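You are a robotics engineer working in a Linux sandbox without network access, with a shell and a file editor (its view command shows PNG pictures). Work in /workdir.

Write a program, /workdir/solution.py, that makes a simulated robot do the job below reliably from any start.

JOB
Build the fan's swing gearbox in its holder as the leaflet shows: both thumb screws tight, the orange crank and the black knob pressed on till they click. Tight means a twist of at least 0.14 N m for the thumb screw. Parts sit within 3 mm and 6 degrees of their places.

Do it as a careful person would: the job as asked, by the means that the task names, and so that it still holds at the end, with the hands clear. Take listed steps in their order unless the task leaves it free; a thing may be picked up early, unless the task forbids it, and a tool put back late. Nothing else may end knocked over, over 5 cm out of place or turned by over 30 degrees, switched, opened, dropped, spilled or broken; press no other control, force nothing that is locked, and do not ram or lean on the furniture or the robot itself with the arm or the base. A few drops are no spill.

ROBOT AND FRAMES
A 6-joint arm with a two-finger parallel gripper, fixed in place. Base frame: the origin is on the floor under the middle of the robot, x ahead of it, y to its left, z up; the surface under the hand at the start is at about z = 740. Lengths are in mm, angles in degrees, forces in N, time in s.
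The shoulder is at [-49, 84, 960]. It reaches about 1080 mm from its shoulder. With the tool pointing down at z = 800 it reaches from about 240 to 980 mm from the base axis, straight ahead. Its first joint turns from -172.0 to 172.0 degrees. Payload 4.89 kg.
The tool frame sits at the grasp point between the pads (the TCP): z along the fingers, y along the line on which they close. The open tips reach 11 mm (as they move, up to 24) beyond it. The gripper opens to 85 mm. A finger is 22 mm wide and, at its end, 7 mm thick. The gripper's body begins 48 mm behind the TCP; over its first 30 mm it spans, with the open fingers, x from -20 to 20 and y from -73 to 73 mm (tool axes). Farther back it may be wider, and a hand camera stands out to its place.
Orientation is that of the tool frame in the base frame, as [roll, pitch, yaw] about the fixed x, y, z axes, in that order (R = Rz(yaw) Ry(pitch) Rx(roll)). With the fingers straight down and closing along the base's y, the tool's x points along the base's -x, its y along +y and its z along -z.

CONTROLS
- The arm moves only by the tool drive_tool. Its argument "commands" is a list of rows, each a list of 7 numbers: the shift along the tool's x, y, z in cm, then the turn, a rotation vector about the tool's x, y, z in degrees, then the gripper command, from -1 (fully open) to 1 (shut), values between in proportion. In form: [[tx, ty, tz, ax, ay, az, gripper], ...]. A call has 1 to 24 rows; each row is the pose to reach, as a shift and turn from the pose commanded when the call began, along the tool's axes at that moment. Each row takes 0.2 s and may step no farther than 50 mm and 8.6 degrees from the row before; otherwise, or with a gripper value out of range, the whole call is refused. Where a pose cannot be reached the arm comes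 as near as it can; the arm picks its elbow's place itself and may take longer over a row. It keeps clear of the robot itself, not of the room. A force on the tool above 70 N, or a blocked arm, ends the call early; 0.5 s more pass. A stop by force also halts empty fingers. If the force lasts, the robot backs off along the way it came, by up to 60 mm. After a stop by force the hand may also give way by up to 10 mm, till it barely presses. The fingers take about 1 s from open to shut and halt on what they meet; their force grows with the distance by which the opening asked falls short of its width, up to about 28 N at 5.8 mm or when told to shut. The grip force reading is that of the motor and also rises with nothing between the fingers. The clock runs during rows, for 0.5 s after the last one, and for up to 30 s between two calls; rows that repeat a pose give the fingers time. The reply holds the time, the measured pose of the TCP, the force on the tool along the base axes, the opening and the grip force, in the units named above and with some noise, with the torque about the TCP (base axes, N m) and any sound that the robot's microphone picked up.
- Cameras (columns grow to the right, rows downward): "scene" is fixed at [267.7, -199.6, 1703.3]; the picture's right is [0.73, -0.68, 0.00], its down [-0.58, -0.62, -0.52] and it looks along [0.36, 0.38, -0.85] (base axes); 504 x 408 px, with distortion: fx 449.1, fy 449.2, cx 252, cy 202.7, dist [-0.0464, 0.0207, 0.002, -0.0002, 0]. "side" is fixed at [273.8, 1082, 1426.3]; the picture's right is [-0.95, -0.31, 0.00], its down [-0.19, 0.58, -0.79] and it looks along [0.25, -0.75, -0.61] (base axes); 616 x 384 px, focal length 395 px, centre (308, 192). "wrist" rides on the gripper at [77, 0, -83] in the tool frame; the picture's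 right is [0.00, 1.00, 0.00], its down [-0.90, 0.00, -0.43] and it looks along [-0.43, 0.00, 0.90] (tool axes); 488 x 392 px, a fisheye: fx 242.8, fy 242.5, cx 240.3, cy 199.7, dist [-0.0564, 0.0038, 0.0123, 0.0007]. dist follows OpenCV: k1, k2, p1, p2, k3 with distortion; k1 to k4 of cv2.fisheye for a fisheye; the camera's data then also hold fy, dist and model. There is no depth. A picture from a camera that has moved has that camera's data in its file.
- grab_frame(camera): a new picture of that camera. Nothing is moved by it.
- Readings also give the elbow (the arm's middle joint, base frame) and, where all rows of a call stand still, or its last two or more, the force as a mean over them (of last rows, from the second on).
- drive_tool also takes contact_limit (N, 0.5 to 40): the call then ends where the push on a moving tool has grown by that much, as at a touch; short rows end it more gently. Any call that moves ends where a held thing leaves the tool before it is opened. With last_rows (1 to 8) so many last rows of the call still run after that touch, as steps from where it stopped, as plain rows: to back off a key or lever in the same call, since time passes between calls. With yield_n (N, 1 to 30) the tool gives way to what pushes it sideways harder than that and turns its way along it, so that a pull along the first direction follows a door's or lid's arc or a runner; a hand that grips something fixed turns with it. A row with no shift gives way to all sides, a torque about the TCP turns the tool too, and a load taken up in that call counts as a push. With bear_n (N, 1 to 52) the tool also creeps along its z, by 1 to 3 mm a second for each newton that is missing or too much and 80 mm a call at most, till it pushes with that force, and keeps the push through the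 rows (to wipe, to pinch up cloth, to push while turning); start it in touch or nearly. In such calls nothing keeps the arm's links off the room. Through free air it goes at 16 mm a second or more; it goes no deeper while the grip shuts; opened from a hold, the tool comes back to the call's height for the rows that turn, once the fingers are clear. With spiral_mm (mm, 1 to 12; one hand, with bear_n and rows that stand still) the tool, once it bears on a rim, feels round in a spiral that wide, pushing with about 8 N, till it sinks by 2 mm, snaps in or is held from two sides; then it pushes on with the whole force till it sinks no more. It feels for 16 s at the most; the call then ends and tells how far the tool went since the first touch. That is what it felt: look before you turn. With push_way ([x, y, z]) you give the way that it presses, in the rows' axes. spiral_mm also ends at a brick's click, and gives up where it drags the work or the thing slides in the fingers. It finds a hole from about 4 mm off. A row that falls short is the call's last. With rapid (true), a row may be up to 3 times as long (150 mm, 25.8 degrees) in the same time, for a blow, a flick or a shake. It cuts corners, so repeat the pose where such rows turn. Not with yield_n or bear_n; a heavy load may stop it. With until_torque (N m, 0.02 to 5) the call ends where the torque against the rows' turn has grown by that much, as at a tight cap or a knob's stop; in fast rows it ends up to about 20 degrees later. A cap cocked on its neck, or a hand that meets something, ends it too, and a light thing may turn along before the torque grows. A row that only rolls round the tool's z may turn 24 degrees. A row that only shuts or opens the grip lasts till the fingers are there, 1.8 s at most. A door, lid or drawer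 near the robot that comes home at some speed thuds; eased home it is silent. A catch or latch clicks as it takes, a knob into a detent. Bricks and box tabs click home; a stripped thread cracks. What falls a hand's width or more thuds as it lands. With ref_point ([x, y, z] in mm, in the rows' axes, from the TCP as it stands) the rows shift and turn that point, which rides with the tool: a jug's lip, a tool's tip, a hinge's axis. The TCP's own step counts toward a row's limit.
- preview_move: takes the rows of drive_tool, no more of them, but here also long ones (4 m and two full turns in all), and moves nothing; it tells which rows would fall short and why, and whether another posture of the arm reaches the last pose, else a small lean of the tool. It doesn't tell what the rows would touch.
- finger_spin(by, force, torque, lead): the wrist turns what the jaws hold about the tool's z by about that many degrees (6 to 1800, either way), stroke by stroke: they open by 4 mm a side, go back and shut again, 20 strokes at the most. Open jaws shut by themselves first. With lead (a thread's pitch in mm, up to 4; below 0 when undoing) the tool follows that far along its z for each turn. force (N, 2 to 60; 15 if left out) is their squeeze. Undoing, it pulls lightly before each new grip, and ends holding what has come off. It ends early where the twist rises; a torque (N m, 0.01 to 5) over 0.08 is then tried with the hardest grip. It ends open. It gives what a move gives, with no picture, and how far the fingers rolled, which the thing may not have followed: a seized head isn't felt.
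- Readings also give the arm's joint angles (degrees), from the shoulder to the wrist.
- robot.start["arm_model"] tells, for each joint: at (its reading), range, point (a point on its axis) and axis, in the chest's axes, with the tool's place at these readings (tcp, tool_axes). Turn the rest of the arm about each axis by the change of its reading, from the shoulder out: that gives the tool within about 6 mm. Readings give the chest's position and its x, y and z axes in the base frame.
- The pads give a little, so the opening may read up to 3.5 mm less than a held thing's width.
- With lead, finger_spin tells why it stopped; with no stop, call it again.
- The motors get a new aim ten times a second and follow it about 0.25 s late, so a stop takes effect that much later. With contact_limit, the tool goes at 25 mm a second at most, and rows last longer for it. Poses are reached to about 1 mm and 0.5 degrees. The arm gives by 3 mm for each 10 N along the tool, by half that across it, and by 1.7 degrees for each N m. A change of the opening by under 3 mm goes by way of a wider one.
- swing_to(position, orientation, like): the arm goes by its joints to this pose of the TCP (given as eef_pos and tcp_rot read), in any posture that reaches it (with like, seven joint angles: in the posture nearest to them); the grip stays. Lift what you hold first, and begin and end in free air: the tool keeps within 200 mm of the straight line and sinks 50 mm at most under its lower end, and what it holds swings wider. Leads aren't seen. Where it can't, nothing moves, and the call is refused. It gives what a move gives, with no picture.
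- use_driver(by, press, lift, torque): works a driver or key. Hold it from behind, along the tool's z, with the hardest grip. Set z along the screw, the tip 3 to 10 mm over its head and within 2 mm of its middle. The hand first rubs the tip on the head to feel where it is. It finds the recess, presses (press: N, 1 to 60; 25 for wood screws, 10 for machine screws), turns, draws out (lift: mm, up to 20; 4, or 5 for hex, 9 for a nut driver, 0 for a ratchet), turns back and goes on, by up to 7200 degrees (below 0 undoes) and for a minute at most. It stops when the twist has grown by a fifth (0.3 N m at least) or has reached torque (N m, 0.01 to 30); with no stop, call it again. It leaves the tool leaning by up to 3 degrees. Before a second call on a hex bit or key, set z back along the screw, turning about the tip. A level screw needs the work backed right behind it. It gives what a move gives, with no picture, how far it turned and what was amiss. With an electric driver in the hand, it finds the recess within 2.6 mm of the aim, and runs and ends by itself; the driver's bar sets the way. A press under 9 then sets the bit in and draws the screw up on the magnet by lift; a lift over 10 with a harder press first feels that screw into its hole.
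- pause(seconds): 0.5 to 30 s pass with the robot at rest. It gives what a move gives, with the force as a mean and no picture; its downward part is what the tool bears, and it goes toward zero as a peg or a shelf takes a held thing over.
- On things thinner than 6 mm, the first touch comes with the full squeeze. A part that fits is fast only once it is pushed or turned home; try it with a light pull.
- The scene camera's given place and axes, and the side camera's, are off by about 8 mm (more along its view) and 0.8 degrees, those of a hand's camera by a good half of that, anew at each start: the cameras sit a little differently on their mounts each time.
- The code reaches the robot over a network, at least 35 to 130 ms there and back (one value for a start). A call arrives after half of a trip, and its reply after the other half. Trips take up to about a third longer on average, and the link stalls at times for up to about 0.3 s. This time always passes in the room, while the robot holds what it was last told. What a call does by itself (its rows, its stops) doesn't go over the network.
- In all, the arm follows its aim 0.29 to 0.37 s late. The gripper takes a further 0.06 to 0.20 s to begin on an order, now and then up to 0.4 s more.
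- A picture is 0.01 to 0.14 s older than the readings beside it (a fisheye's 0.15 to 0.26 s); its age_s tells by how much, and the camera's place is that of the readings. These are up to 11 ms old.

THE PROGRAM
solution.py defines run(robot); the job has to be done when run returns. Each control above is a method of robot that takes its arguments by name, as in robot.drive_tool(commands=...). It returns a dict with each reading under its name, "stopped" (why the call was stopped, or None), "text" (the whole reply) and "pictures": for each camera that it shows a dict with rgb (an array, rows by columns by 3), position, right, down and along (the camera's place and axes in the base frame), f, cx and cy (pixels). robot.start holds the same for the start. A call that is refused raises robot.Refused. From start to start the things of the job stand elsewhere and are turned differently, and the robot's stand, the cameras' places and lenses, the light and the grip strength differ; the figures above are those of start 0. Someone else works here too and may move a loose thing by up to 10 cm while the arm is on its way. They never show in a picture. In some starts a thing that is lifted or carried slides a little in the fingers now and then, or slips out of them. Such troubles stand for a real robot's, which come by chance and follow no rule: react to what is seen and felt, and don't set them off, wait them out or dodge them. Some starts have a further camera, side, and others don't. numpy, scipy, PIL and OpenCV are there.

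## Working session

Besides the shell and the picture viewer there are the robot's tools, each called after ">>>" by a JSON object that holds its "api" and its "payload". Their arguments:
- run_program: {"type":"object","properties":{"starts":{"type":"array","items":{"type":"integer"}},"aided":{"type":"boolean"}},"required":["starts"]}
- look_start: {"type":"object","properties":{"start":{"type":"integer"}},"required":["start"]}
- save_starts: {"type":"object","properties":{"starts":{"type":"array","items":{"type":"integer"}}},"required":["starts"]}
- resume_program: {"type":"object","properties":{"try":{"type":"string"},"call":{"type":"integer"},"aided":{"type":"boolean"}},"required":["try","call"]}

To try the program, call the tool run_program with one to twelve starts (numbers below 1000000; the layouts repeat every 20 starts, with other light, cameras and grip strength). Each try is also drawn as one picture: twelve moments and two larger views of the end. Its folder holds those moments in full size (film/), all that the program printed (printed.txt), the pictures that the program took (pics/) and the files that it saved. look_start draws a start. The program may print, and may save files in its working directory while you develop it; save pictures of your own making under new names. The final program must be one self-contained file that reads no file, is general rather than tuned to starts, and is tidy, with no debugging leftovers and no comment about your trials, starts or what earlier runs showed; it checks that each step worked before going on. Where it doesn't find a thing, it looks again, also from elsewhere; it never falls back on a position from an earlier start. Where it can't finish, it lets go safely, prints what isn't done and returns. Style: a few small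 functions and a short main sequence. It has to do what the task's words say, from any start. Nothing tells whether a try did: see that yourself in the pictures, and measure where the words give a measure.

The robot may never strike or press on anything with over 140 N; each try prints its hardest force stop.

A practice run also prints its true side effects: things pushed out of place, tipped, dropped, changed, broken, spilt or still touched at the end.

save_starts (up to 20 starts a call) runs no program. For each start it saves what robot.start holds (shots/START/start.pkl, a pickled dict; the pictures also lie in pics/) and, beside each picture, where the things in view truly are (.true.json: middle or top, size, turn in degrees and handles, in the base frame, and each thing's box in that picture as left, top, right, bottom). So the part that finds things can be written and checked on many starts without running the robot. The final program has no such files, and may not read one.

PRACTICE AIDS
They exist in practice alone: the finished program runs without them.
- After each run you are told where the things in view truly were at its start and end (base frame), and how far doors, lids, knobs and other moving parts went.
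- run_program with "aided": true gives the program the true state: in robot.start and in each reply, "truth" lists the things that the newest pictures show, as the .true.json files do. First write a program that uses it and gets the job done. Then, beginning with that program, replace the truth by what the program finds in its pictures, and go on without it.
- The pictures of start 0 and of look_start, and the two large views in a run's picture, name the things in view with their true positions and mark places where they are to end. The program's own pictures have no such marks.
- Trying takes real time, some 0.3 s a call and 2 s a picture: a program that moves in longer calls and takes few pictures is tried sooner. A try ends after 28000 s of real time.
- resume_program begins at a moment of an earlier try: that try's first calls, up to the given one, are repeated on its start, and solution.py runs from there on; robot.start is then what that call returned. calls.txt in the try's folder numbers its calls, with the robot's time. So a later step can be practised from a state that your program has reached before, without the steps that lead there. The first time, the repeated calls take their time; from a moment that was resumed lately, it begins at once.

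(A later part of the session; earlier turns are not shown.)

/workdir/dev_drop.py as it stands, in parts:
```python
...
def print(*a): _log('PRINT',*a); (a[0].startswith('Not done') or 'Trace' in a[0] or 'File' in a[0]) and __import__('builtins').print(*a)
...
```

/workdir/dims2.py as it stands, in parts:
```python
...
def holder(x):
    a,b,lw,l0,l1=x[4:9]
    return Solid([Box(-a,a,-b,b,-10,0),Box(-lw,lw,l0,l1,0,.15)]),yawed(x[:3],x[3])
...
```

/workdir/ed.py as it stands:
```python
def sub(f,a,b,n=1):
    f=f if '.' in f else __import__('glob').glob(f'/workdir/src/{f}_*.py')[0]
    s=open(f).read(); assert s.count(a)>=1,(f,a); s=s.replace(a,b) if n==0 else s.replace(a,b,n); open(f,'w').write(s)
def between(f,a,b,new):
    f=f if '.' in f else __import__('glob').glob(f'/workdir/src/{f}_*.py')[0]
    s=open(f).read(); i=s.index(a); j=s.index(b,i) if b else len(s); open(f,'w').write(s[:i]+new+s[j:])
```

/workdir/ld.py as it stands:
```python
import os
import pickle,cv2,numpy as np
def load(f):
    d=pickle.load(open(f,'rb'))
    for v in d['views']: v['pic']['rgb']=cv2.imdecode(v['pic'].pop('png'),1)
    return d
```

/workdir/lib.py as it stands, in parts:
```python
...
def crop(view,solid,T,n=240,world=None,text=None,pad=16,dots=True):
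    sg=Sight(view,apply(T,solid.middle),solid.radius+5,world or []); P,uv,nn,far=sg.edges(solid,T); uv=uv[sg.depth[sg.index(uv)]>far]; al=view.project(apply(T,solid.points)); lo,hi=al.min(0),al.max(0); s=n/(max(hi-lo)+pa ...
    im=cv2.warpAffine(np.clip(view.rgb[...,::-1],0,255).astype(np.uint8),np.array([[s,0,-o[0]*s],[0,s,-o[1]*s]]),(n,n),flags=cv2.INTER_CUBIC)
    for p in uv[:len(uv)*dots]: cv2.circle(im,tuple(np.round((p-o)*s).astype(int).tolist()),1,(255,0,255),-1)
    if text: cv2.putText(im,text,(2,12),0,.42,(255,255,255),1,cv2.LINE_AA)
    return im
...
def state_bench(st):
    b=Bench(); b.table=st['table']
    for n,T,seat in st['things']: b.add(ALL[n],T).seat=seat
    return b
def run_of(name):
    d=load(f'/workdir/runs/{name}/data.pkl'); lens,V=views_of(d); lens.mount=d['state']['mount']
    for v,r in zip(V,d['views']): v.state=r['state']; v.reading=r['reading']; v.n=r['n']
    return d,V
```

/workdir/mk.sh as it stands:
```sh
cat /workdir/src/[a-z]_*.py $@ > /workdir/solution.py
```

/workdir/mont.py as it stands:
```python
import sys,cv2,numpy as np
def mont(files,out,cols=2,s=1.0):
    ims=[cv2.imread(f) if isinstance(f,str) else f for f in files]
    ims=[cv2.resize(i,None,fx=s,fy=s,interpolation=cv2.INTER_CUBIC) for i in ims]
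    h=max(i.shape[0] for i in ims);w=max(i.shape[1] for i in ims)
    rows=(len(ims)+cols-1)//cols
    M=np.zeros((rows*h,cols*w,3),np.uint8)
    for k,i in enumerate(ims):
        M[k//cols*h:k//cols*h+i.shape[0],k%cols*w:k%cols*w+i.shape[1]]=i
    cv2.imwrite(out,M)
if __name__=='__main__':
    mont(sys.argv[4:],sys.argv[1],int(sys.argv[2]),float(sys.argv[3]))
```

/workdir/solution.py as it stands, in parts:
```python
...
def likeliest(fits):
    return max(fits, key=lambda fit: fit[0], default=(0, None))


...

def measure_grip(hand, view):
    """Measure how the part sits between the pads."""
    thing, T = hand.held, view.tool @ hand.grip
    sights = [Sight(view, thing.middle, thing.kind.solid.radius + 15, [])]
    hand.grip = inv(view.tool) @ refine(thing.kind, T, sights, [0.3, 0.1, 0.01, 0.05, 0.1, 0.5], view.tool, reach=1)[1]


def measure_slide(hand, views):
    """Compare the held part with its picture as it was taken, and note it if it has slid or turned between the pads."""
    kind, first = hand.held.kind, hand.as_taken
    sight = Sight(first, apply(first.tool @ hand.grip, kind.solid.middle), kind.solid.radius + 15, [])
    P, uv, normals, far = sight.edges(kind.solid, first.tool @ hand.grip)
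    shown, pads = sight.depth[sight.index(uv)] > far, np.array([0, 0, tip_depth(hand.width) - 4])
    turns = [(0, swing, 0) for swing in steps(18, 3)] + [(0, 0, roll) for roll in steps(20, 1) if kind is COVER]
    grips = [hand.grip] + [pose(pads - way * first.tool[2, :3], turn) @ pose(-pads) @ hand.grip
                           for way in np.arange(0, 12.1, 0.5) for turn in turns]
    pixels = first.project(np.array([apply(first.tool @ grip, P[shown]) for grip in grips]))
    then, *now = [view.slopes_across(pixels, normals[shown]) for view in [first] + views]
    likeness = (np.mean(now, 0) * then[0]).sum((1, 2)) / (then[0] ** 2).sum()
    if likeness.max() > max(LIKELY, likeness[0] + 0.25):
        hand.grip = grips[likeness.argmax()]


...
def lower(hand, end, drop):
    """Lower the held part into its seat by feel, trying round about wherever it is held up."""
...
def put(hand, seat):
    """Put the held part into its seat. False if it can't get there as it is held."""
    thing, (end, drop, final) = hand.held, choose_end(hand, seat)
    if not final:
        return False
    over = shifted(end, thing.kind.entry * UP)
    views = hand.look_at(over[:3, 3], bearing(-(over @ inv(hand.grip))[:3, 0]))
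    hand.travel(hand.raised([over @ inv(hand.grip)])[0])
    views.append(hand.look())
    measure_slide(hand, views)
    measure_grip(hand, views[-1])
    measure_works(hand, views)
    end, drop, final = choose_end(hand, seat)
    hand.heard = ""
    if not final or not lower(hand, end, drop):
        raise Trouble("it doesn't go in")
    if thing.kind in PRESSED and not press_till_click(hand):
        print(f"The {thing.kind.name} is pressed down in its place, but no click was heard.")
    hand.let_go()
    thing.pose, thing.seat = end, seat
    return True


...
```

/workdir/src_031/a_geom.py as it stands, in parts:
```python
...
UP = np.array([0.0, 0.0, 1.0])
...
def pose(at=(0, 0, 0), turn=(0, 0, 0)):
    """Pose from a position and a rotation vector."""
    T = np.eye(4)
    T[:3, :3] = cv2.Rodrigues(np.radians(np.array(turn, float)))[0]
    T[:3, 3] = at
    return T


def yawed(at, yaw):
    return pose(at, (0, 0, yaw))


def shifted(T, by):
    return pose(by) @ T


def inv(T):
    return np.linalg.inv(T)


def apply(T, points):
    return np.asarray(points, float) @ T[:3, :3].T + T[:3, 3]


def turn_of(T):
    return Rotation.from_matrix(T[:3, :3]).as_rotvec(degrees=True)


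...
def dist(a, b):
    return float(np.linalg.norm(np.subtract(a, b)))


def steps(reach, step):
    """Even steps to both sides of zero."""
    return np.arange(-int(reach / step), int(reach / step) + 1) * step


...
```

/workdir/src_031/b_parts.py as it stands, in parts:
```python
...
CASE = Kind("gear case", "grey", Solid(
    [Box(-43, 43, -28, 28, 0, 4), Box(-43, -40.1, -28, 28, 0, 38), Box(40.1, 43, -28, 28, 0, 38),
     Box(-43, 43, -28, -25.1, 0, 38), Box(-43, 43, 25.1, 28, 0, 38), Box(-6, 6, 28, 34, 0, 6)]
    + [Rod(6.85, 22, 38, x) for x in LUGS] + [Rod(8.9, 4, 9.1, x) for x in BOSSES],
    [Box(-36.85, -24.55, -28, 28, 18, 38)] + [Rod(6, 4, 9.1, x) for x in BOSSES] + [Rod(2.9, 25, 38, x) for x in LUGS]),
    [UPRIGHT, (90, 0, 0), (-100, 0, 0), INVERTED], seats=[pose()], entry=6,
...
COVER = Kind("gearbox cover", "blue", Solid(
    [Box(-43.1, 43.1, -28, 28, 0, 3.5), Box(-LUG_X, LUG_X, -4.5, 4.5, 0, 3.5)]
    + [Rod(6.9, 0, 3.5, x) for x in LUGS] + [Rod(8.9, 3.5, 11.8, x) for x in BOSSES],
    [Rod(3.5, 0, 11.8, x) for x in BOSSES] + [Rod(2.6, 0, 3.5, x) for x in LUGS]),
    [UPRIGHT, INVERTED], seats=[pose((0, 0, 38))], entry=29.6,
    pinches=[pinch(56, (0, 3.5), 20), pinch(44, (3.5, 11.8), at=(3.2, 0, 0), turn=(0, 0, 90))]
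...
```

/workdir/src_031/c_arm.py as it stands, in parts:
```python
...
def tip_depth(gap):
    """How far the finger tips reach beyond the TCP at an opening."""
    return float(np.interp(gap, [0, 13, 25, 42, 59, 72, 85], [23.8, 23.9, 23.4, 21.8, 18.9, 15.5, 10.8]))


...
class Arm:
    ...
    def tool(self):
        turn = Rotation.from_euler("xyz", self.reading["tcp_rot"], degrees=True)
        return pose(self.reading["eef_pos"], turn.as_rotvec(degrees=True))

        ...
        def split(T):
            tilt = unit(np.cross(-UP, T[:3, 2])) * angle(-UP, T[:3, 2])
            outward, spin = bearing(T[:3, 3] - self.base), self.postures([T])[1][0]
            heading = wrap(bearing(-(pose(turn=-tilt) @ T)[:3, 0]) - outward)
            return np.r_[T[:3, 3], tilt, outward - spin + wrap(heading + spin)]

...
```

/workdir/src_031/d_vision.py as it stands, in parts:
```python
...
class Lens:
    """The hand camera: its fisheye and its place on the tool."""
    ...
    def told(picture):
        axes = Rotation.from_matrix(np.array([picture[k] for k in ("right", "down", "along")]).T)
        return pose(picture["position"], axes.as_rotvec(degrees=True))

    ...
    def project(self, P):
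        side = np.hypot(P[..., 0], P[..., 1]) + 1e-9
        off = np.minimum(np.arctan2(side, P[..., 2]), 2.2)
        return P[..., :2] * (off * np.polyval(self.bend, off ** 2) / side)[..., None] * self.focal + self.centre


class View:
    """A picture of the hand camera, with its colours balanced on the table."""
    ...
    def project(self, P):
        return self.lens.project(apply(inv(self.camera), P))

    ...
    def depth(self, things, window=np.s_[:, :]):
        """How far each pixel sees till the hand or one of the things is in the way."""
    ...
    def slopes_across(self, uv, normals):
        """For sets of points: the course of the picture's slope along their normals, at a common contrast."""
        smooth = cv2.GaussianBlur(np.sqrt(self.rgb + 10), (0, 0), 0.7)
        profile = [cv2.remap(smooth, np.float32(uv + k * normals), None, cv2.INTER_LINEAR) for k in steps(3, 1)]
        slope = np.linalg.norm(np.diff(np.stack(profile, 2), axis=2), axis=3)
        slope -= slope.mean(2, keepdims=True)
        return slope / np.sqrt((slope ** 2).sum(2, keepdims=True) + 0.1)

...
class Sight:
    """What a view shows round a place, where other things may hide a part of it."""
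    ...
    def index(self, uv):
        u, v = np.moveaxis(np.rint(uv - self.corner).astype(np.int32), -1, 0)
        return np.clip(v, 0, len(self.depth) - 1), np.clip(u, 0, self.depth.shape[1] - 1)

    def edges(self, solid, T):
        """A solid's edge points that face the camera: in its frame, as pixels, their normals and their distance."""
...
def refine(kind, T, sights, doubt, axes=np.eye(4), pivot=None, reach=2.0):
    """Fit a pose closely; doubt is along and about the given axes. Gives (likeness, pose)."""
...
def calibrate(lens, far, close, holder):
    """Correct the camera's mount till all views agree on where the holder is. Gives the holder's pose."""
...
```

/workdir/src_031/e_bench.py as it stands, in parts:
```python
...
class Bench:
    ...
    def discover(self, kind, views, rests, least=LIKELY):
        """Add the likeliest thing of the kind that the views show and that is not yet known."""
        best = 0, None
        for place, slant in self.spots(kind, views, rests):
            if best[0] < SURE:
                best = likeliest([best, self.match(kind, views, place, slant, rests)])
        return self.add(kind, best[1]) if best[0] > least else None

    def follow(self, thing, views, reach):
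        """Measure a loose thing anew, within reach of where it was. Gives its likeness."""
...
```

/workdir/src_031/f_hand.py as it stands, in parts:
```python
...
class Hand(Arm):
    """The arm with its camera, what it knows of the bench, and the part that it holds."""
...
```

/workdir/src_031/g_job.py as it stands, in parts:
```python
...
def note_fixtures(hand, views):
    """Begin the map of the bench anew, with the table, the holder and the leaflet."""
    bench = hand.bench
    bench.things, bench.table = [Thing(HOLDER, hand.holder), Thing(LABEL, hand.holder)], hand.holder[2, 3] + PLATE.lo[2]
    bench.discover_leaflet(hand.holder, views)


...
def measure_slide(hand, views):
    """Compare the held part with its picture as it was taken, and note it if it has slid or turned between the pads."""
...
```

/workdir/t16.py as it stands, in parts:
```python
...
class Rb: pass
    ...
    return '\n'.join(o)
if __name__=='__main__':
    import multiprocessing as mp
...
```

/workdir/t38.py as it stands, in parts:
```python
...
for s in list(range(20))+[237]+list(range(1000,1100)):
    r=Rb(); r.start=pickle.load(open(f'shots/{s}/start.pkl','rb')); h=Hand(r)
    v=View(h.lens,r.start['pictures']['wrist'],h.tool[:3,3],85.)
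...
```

View /workdir/v/a.png

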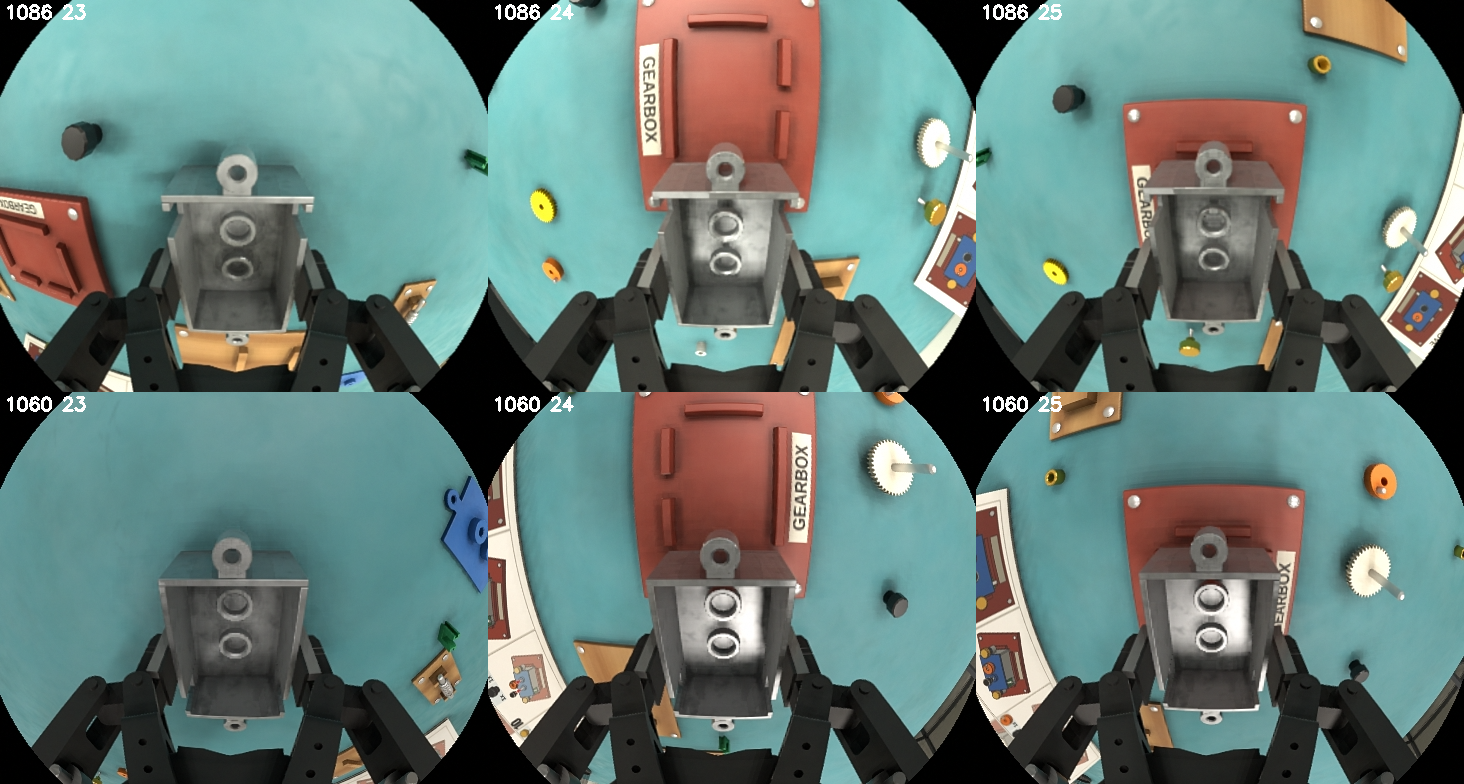

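```bash
cd /workdir && cat > t43.py <<'EOF'
from t16 import *
import json
def rebuild(run,s,xy,yaw):
    r=Rb(); r.start=pickle.load(open(f'shots/{s}/start.pkl','rb')); h=Hand(r); m0=h.lens.mount.copy()
    F=sorted(glob.glob(f'runs/{run}_start{s}/pics/*_wrist.png'),key=lambda f:int(f.split('/')[-1].split('_')[0]))
    def view(k,gap):
        p=json.load(open(F[k][:-3]+'json')); p['rgb']=cv2.imread(F[k])[...,::-1].copy()
        return View(h.lens,p,(Lens.told(p)@inv(m0))[:3,3],gap)
    V=[view(k,85) for k in range(4,20)]
    h.holder=calibrate(h.lens,V[:-6],V[-6:],yawed((*xy,750),yaw)); note_fixtures(h,V[2:-6])
    return h,view
def slide_scores(hand,views):
    kind, first = hand.held.kind, hand.as_taken
    sight = Sight(first, apply(first.tool @ hand.grip, kind.solid.middle), kind.solid.radius + 15, [])
    P, uv, normals, far = sight.edges(kind.solid, first.tool @ hand.grip)
    shown, pads = sight.depth[sight.index(uv)] > far, np.array([0, 0, tip_depth(hand.width) - 4])
    opts=[(0,0)]+[(way,sw) for way in np.arange(0, 12.1, 0.5) for sw in steps(18,1)]
    grips=[pose(pads - way * first.tool[2, :3], (0,sw,0)) @ pose(-pads) @ hand.grip for way,sw in opts]
    pixels = first.project(np.array([apply(first.tool @ grip, P[shown]) for grip in grips]))
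    then, *now = [view.slopes_across(pixels, normals[shown]) for view in [first] + views]
    L = (np.mean(now, 0) * then[0]).sum((1, 2)) / (then[0] ** 2).sum()
    print(' L0 %.2f'%L[0],[(float(opts[i][0]),int(opts[i][1]),round(float(L[i]),2)) for i in np.argsort(-L)[:4]])
if __name__=='__main__':
  ims=[]
  for s in (1086,1060):
    h,view=rebuild('037',s,(610,250),-90); b=h.bench
    W=[view(20,85),view(21,85),view(22,66)]; th=b.discover(CASE,W[:2],CASE.rests[:1]); print(s,h.holder[:3,3],b.follow(th,W,3),th.middle)
    h.as_taken=view(23,55); h.held,h.grip,h.width=th,inv(h.as_taken.tool)@th.pose,56; g0=h.grip
    U=[view(24,55),view(25,55)]; th.pose=U[1].tool@h.grip; slide_scores(h,U)
    measure_slide(h,U); print(' slide',(h.grip-g0)[:3,3],turn_of(h.grip@inv(g0)))
    ims.append(crop(U[1],CASE.solid,U[1].tool@h.grip,360))
    sg=[Sight(U[1],th.middle,CASE.solid.radius+15,[])]; pads=np.array([0,0,tip_depth(56)-4])
    R=sorted([refine(CASE,U[1].tool@pose(pads+[0,0,w],(0,a,0))@pose(-pads)@g0,sg,[2,.5,3,2,3,2],U[1].tool) for w in (0,4,8) for a in (-8,0,8)],key=lambda r:-r[0])
    for l,T in R[:3]:
        D=inv(U[1].tool)@T@inv(g0); print(' free fit %.2f'%l,apply(D,pads)-pads,turn_of(D))
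    ims.append(crop(U[1],CASE.solid,R[0][1],360))
  mont(ims,'v/a.png',4)
EOF
python t43.py; cp v/a.png v/c.png; python show3.py 037_start1086 674 353 746 20 60 190 40 200; cp v/a.png v/b1.png;  python show3.py 037_start1086 383 376 746 20 60 190 40 200; cp v/a.png v/b2.png; python show3.py 037_start1086 512 -92 744 60 160 190 40 200; cp v/a.png v/b3.png; python - <<'EOF'
import cv2,numpy as np
I=[cv2.imread(f'v/{n}.png') for n in ('c','b1','b2','b3')]; W=max(i.shape[1] for i in I)
cv2.imwrite('v/a.png',np.vstack([np.pad(i,[(0,0),(0,W-i.shape[1]),(0,0)]) for i in I]))
EOF
```

```text
1086 [609.84 251.23 750.79] 0.7702047338377159 [570.84 424.02 759.79]
 L0 0.05 [(4.0, 0, 0.34), (4.5, 0, 0.32), (3.5, 0, 0.31), (4.5, -1, 0.31)]
 slide [0. 0. 0.] [0. 0. 0.]
 free fit 0.66 [-0.28 -0.1   8.48] [0.32 0.11 0.05]
 free fit 0.61 [-0.12 -0.08  7.2 ] [ 0.37 -0.38 -0.01]
 free fit 0.51 [ 0.61 -0.21  7.64] [-0.23 -4.14 -0.15]
1060 [609.81 250.97 750.35] 0.7749919705975993 [440.76 519.84 759.35]
 L0 0.44 [(5.5, 0, 0.44), (0.0, 0, 0.44), (0.0, 0, 0.44), (6.0, 0, 0.44)]
 slide [0. 0. 0.] [ 0. -0.  0.]
 free fit 0.64 [-0.24  0.57  5.92] [ 0.59 -0.64  0.09]
 free fit 0.64 [-0.24  0.57  5.93] [ 0.59 -0.64  0.09]
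 free fit 0.55 [0.08 0.45 7.03] [ 0.28 -4.27  0.05]
11
7
10
```

View /workdir/v/a.png

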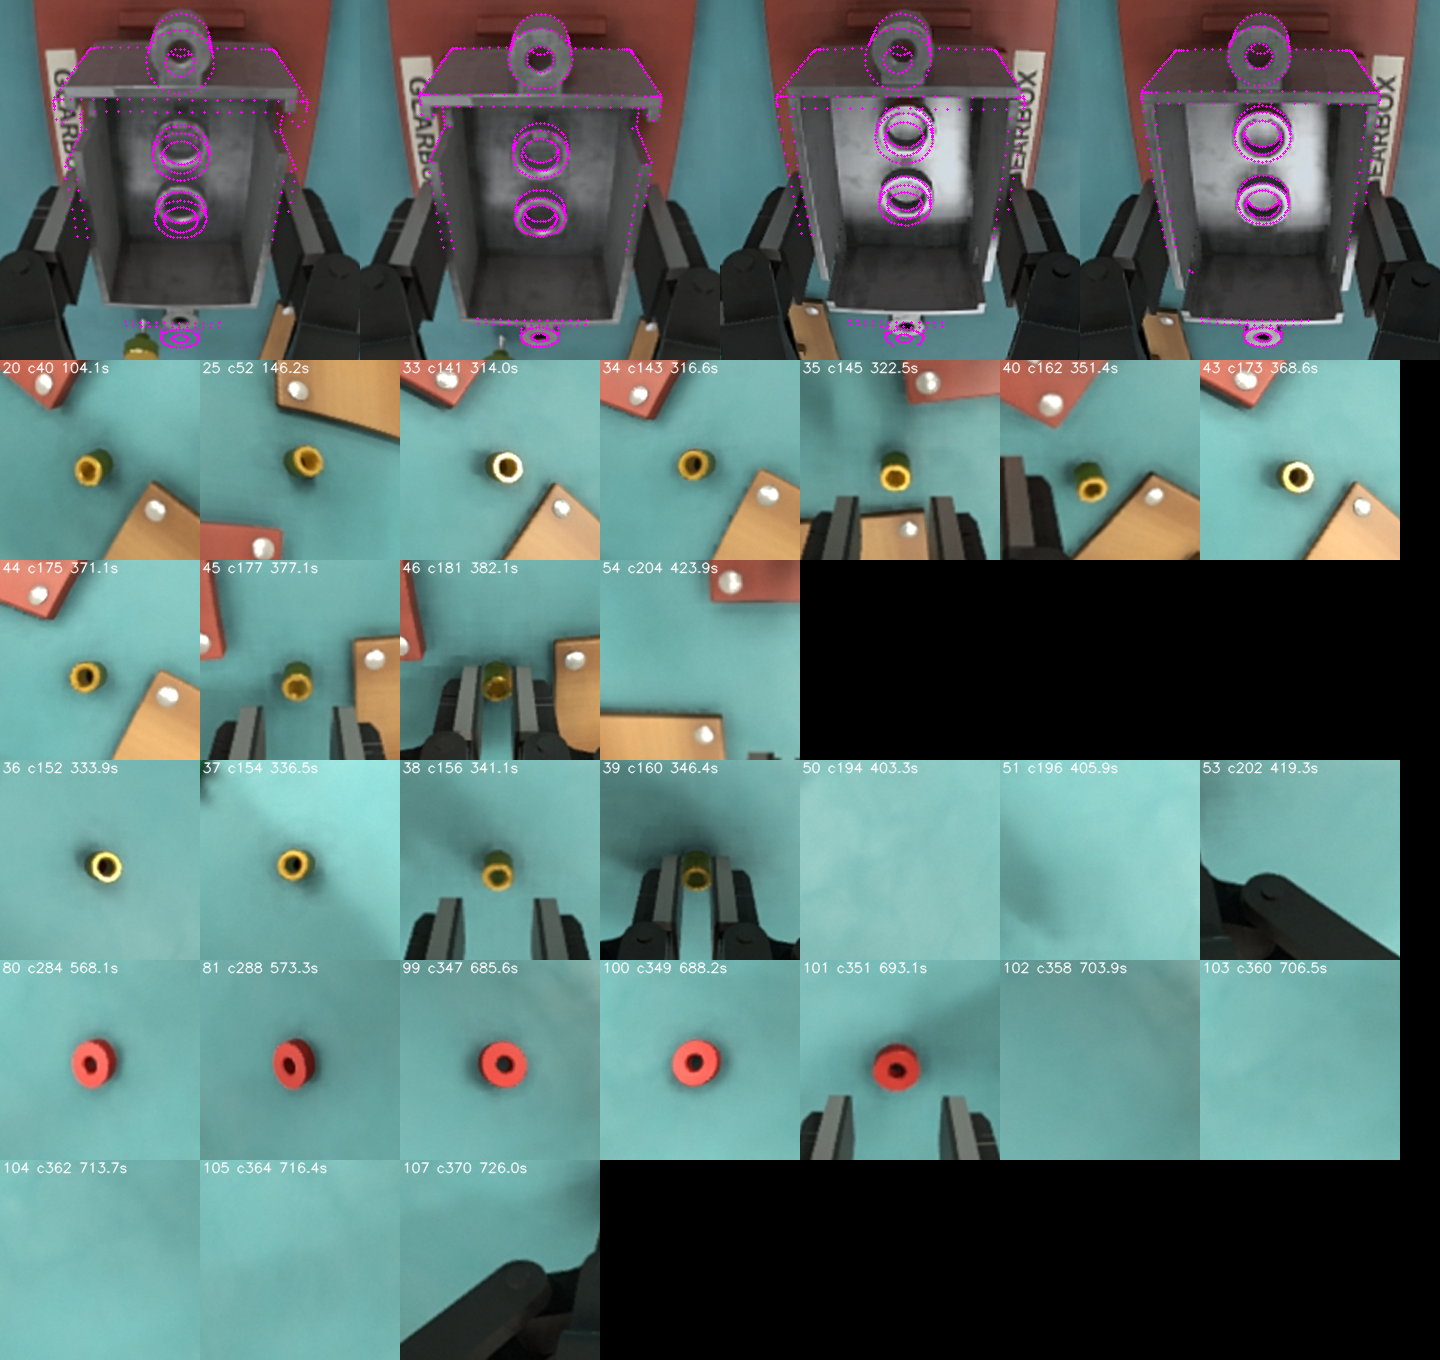

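```bash
cd /workdir && grep -l "measure_slide" t*.py; cat $(grep -l "measure_slide" t3[0-9].py | tail -1)
```

```text
t23.py
t33.py
t34.py
t43.py
# cover: slide estimate and seat check, on logged runs
from lib import *
import sys,types
def go(name):
    try: d,V=run_of(name)
    except Exception: return ''
    o=name
    for i,v in enumerate(V):
        if v.tag==('gearbox cover','take') and i+2<len(V) and V[i+1].tag==V[i+2].tag==('gearbox cover','put'):
            st=V[i+1].state; b=state_bench(st); h=types.SimpleNamespace(bench=b,held=b.things[st['held']],grip=st['grip'],width=st['width'],as_taken=v); t=time.time(); measure_slide(h,V[i+1:i+3]); o+=f" slide {h.grip is not st['grip']} {time.time()-t:.1f}s"
        if v.tag==('gearbox cover','is_seated'):
            h=types.SimpleNamespace(bench=state_bench(v.state)); o+=' | '+'%.2f'%skew_of(h,h.bench.seated(COVER)[0],v)
    return o
import multiprocessing as mp
print('\n'.join(mp.Pool(2).map(go,[f[5:] for a in sys.argv[1:] for f in sorted(glob.glob(f'runs/{a}*'))],1)))
```

```bash
cd /workdir && cat > t44.py <<'EOF'
# slide scores per view, with the true slide per view
from lib import *
import sys,types
def go(name):
    try: d,V=run_of(name)
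    except Exception: return []
    out=[]
    for i,v in enumerate(V):
        if v.tag[1:]==('take',) and i+2<len(V) and V[i+1].tag==V[i+2].tag==(v.tag[0],'put'):
            st=V[i+1].state; b=state_bench(st); kind=b.things[st['held']].kind; grip=st['grip']; first=v; views=V[i+1:i+3]
            sight = Sight(first, apply(first.tool @ grip, kind.solid.middle), kind.solid.radius + 15, [])
            P, uv, normals, far = sight.edges(kind.solid, first.tool @ grip)
            shown, pads = sight.depth[sight.index(uv)] > far, np.array([0, 0, tip_depth(st['width']) - 4])
            turns = [(0, swing, 0) for swing in steps(18, 3)] + [(0, 0, roll) for roll in steps(20, 1) if kind is COVER]
            opts=[(0,(0,0,0))]+[(way,turn) for way in np.arange(0, 12.1, 0.5) for turn in turns]
            grips = [pose(pads - way * first.tool[2, :3], turn) @ pose(-pads) @ grip for way,turn in opts]
            if not shown.any(): continue
            pixels = first.project(np.array([apply(first.tool @ g, P[shown]) for g in grips]))
            then, *now = [view.slopes_across(pixels, normals[shown]) for view in [first] + views]
            L=[(n * then[0]).sum((1, 2)) / (then[0] ** 2).sum() for n in now]
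            tr=[]
            for w in [first]+views:
                c=[apply(inv(w.tool),u['centre']) for u in w.truth if u['name']==kind.name]
                tr.append(min(c,key=np.linalg.norm) if c else np.full(3,np.nan))
            out.append(dict(name=name,kind=kind.name,L=np.array(L),opts=np.array([(w,*t) for w,t in opts]),tr=np.array(tr),moves=np.array([apply(g,kind.solid.middle)-apply(grip,kind.solid.middle) for g in grips])))
    return out
import multiprocessing as mp
R=sum(mp.Pool(2,maxtasksperchild=1).map(go,[f[5:] for a in sys.argv[1:] for f in sorted(glob.glob(f'runs/{a}*'))],1),[])
pickle.dump(R,open('slides.pkl','wb')); print(len(R))
EOF
time python t44.py 016 018 019 020 021 022 023 024 027
cat > t45.py <<'EOF'
import pickle,numpy as np
R=pickle.load(open('slides.pkl','rb'))
for r in R:
    a,b=r['L']; m=(a+b)/2; t1,t2=np.linalg.norm(r['tr'][1:]-r['tr'][0],axis=1)
    both=m.max()>max(.42,m[0]+.25); last=b.max()>max(.3,b[0]+.15)
    if both or last or 2<t2<30: print(r['name'],r['kind'],'true %.1f %.1f'%(t1,t2),'| both',both,'%.2f/%.2f'%(m[0],m.max()),r['opts'][m.argmax()][[0,2,3]],'| last %.2f/%.2f'%(b[0],b.max()),r['opts'][b.argmax()][[0,2,3]])
EOF
python t45.py
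```

```text
806
016_start29 worm shaft true 0.6 1.0 | both False 0.38/0.51 [ 1. -6.  0.] | last 0.33/0.54 [0.5 3.  0. ]
019_start33 gear case true 6.3 6.5 | both True 0.13/0.70 [6.5 0.  0. ] | last 0.11/0.66 [6.5 0.  0. ]
019_start33 thumb screw true 4.6 4.4 | both True -0.07/0.61 [5. 0. 0.] | last -0.07/0.57 [5.5 0.  0. ]
019_start34 gear sleeve true 1.0 1.4 | both False 0.05/0.27 [10. -3.  0.] | last 0.12/0.36 [10. -3.  0.]
020_start140 gear sleeve true 0.6 0.7 | both False 0.25/0.40 [0. 6. 0.] | last 0.30/0.46 [0. 6. 0.]
020_start47 clutch collar true 1.2 0.9 | both False 0.41/0.57 [  1. -18.   0.] | last 0.34/0.50 [  1. -18.   0.]
021_start50 gear case true 0.9 7.8 | both False 0.44/0.44 [0. 0. 0.] | last 0.12/0.16 [9. 3. 0.]
021_start50 clutch spindle true 0.7 1.1 | both False 0.29/0.50 [1.5 9.  0. ] | last 0.11/0.41 [1.5 9.  0. ]
022_start56 clutch spindle true 0.6 0.3 | both False 0.07/0.40 [ 0. 15.  0.] | last 0.08/0.40 [0.5 6.  0. ]
022_start58 pull knob true 0.6 0.4 | both False 0.51/0.51 [ 0.5 -3.   0. ] | last 0.29/0.61 [ 1. -3.  0.]
022_start59 large gear true 0.4 0.9 | both False 0.22/0.41 [ 7.5 -6.   0. ] | last 0.12/0.45 [ 4.5 15.   0. ]
022_start59 gear sleeve true 0.3 0.7 | both False 0.29/0.43 [ 3.5 15.   0. ] | last 0.23/0.39 [ 3.5 15.   0. ]
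023_start61 brass bush true 0.3 1.6 | both False 0.45/0.59 [ 1. -3.  0.] | last 0.12/0.73 [2.5 0.  0. ]
023_start62 large gear true 3.3 3.5 | both False 0.25/0.26 [0. 9. 0.] | last 0.28/0.28 [0. 0. 0.]
023_start66 large gear true 1.3 1.0 | both False 0.27/0.48 [1. 3. 0.] | last 0.21/0.49 [1. 6. 0.]
023_start74 worm saddle true 0.6 0.5 | both False 0.88/0.92 [ 1.5 -3.   0. ] | last 0.69/0.85 [ 0. -3.  0.]
024_start63 pull knob true 0.5 0.7 | both False 0.24/0.41 [ 0. -6.  0.] | last 0.17/0.36 [ 0. -6.  0.]
024_start65 gear sleeve true 0.7 0.7 | both False 0.15/0.28 [ 0. -6.  0.] | last 0.19/0.36 [1. 0. 0.]
024_start68 thumb screw true 3.8 4.3 | both True -0.20/0.47 [5. 0. 0.] | last -0.20/0.46 [5. 0. 0.]
024_start82 pull knob true 1.1 2.0 | both False 0.45/0.50 [0.5 0.  0. ] | last 0.25/0.63 [1.5 0.  0. ]
027_start205 gearbox cover true 0.6 1.1 | both True 0.22/0.63 [0. 0. 3.] | last 0.22/0.60 [0. 0. 4.]
real	1m42.539s
user	2m50.666s
sys	0m23.966s
```

```bash
cd /workdir && cat > t46.py <<'EOF'
from lib import *
import sys,types
WAYS=(0,3,5,7,9,11)
def scores(kind,view,grip):
    T=view.tool@grip; sg=[Sight(view,apply(T,kind.solid.middle),kind.solid.radius+15,[])]
    return np.array([refine(kind,shifted(T,-w*UP),sg,[0.3, 0.1, 0.01, 0.05, 0.1, 0.5],view.tool,reach=1)[0] for w in WAYS])
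def go(name):
    try: d,V=run_of(name)
    except Exception: return []
    out=[]
    for i,v in enumerate(V):
        if v.tag==('gear case','take') and i+2<len(V) and V[i+1].tag==V[i+2].tag==(v.tag[0],'put'):
            tr=[next((apply(inv(w.tool),u['centre']) for u in w.truth if u['name']=='gear case'),np.full(3,np.nan)) for w in (v,V[i+2])]
            out.append((name,dist(*tr),scores(CASE,V[i+2],V[i+1].state['grip'])))
    return out
if __name__=='__main__':
    import multiprocessing as mp
    R=sum(mp.Pool(2,maxtasksperchild=1).map(go,[f[5:] for a in sys.argv[1:] for f in sorted(glob.glob(f'runs/{a}*'))],1),[])
    R.sort(key=lambda r:r[2][0]-r[2][1:].max()); print(len(R))
    for r in R[:9]+R[-1:]: print(r[0],'true %.1f'%r[1],r[2])
    from t43 import rebuild
    for s in (1086,1060):
        h,view=rebuild('037',s,(610,250),-90); b=h.bench
        W=[view(20,85),view(21,85),view(22,66)]; th=b.discover(CASE,W[:2],CASE.rests[:1]); b.follow(th,W,3)
        print(s,scores(CASE,view(25,55),inv(view(23,55).tool)@th.pose))
EOF
time python t46.py 016 018 019 020 021 022 023 024 027; python show3.py 037_start1036 327 606 762 26 48 190 45 250
```

```text
56
019_start33 true 6.5 [0.41 0.43 0.55 0.6  0.48 0.39]
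021_start50 true 7.8 [0.45 0.5  0.57 0.59 0.52 0.48]
023_start63 true 0.8 [0.25 0.26 0.28 0.28 0.3  0.29]
024_start63 true 0.8 [0.56 0.51 0.46 0.44 0.43 0.42]
027_start45 true 1.0 [0.57 0.52 0.4  0.38 0.37 0.38]
019_start34 true 0.8 [0.6  0.54 0.48 0.46 0.44 0.42]
020_start47 true 0.5 [0.61 0.54 0.49 0.45 0.43 0.42]
024_start68 true 0.8 [0.58 0.52 0.45 0.42 0.4  0.41]
022_start54 true 0.8 [0.56 0.5  0.43 0.41 0.4  0.4 ]
016_start29 true 1.0 [0.68 0.39 0.38 0.39 0.37 0.35]
1086 [0.37 0.45 0.52 0.61 0.66 0.52]
1060 [0.45 0.52 0.61 0.6  0.5  0.44]
10
real	1m50.748s
user	2m48.455s
sys	0m20.020s
```

View /workdir/v/a.png

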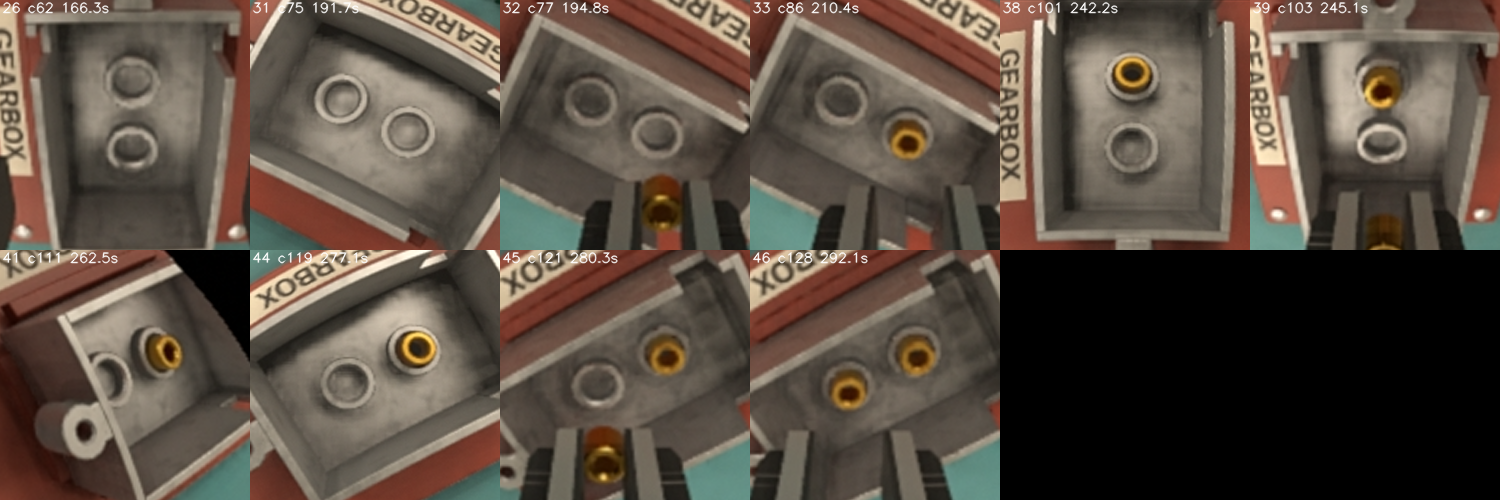

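```bash
cd /workdir && PYTHONPATH=. python - <<'EOF'
from ed import *
between('g','def measure_grip(','def measure_slide(','''def measure_grip(hand, view):
    """Measure how the part sits between the pads. The case is large enough to show how far down it hangs, too."""
    def fit(way):
        likeness, T = refine(thing.kind, shifted(view.tool @ hand.grip, -way * UP), sights, doubt, view.tool, reach=1)
        return likeness - 0.06 * (way > 0), T

    thing, doubt = hand.held, [0.3, 0.1, 0.01, 0.05, 0.1, 0.5]
    sights = [Sight(view, thing.middle, thing.kind.solid.radius + 15, [])]
    hand.grip = inv(view.tool) @ likeliest(map(fit, (0, 3, 5, 7, 9, 11) if thing.kind is CASE else [0]))[1]


''')
sub('g','''    hand.heard = ""
    if not final or not lower(hand, end, drop):
''','''    if not final:
        return False
    hand.heard = ""
    if not lower(hand, end, drop):
''')
EOF
sh mk.sh && python -c "import solution" && diff sol_031.py solution.py; awk 'length>120' solution.py | wc -l; cp solution.py sol_032.py; cp -r src src_032
```

```text
1189,1190c1189,1194
<     """Measure how the part sits between the pads."""
<     thing, T = hand.held, view.tool @ hand.grip
---
>     """Measure how the part sits between the pads. The case is large enough to show how far down it hangs, too."""
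>     def fit(way):
>         likeness, T = refine(thing.kind, shifted(view.tool @ hand.grip, -way * UP), sights, doubt, view.tool, reach=1)
>         return likeness - 0.06 * (way > 0), T
> 
>     thing, doubt = hand.held, [0.3, 0.1, 0.01, 0.05, 0.1, 0.5]
1192c1196
<     hand.grip = inv(view.tool) @ refine(thing.kind, T, sights, [0.3, 0.1, 0.01, 0.05, 0.1, 0.5], view.tool, reach=1)[1]
---
>     hand.grip = inv(view.tool) @ likeliest(map(fit, (0, 3, 5, 7, 9, 11) if thing.kind is CASE else [0]))[1]
1340a1345,1346
>     if not final:
>         return False
1342c1348
<     if not final or not lower(hand, end, drop):
---
>     if not lower(hand, end, drop):
0
```

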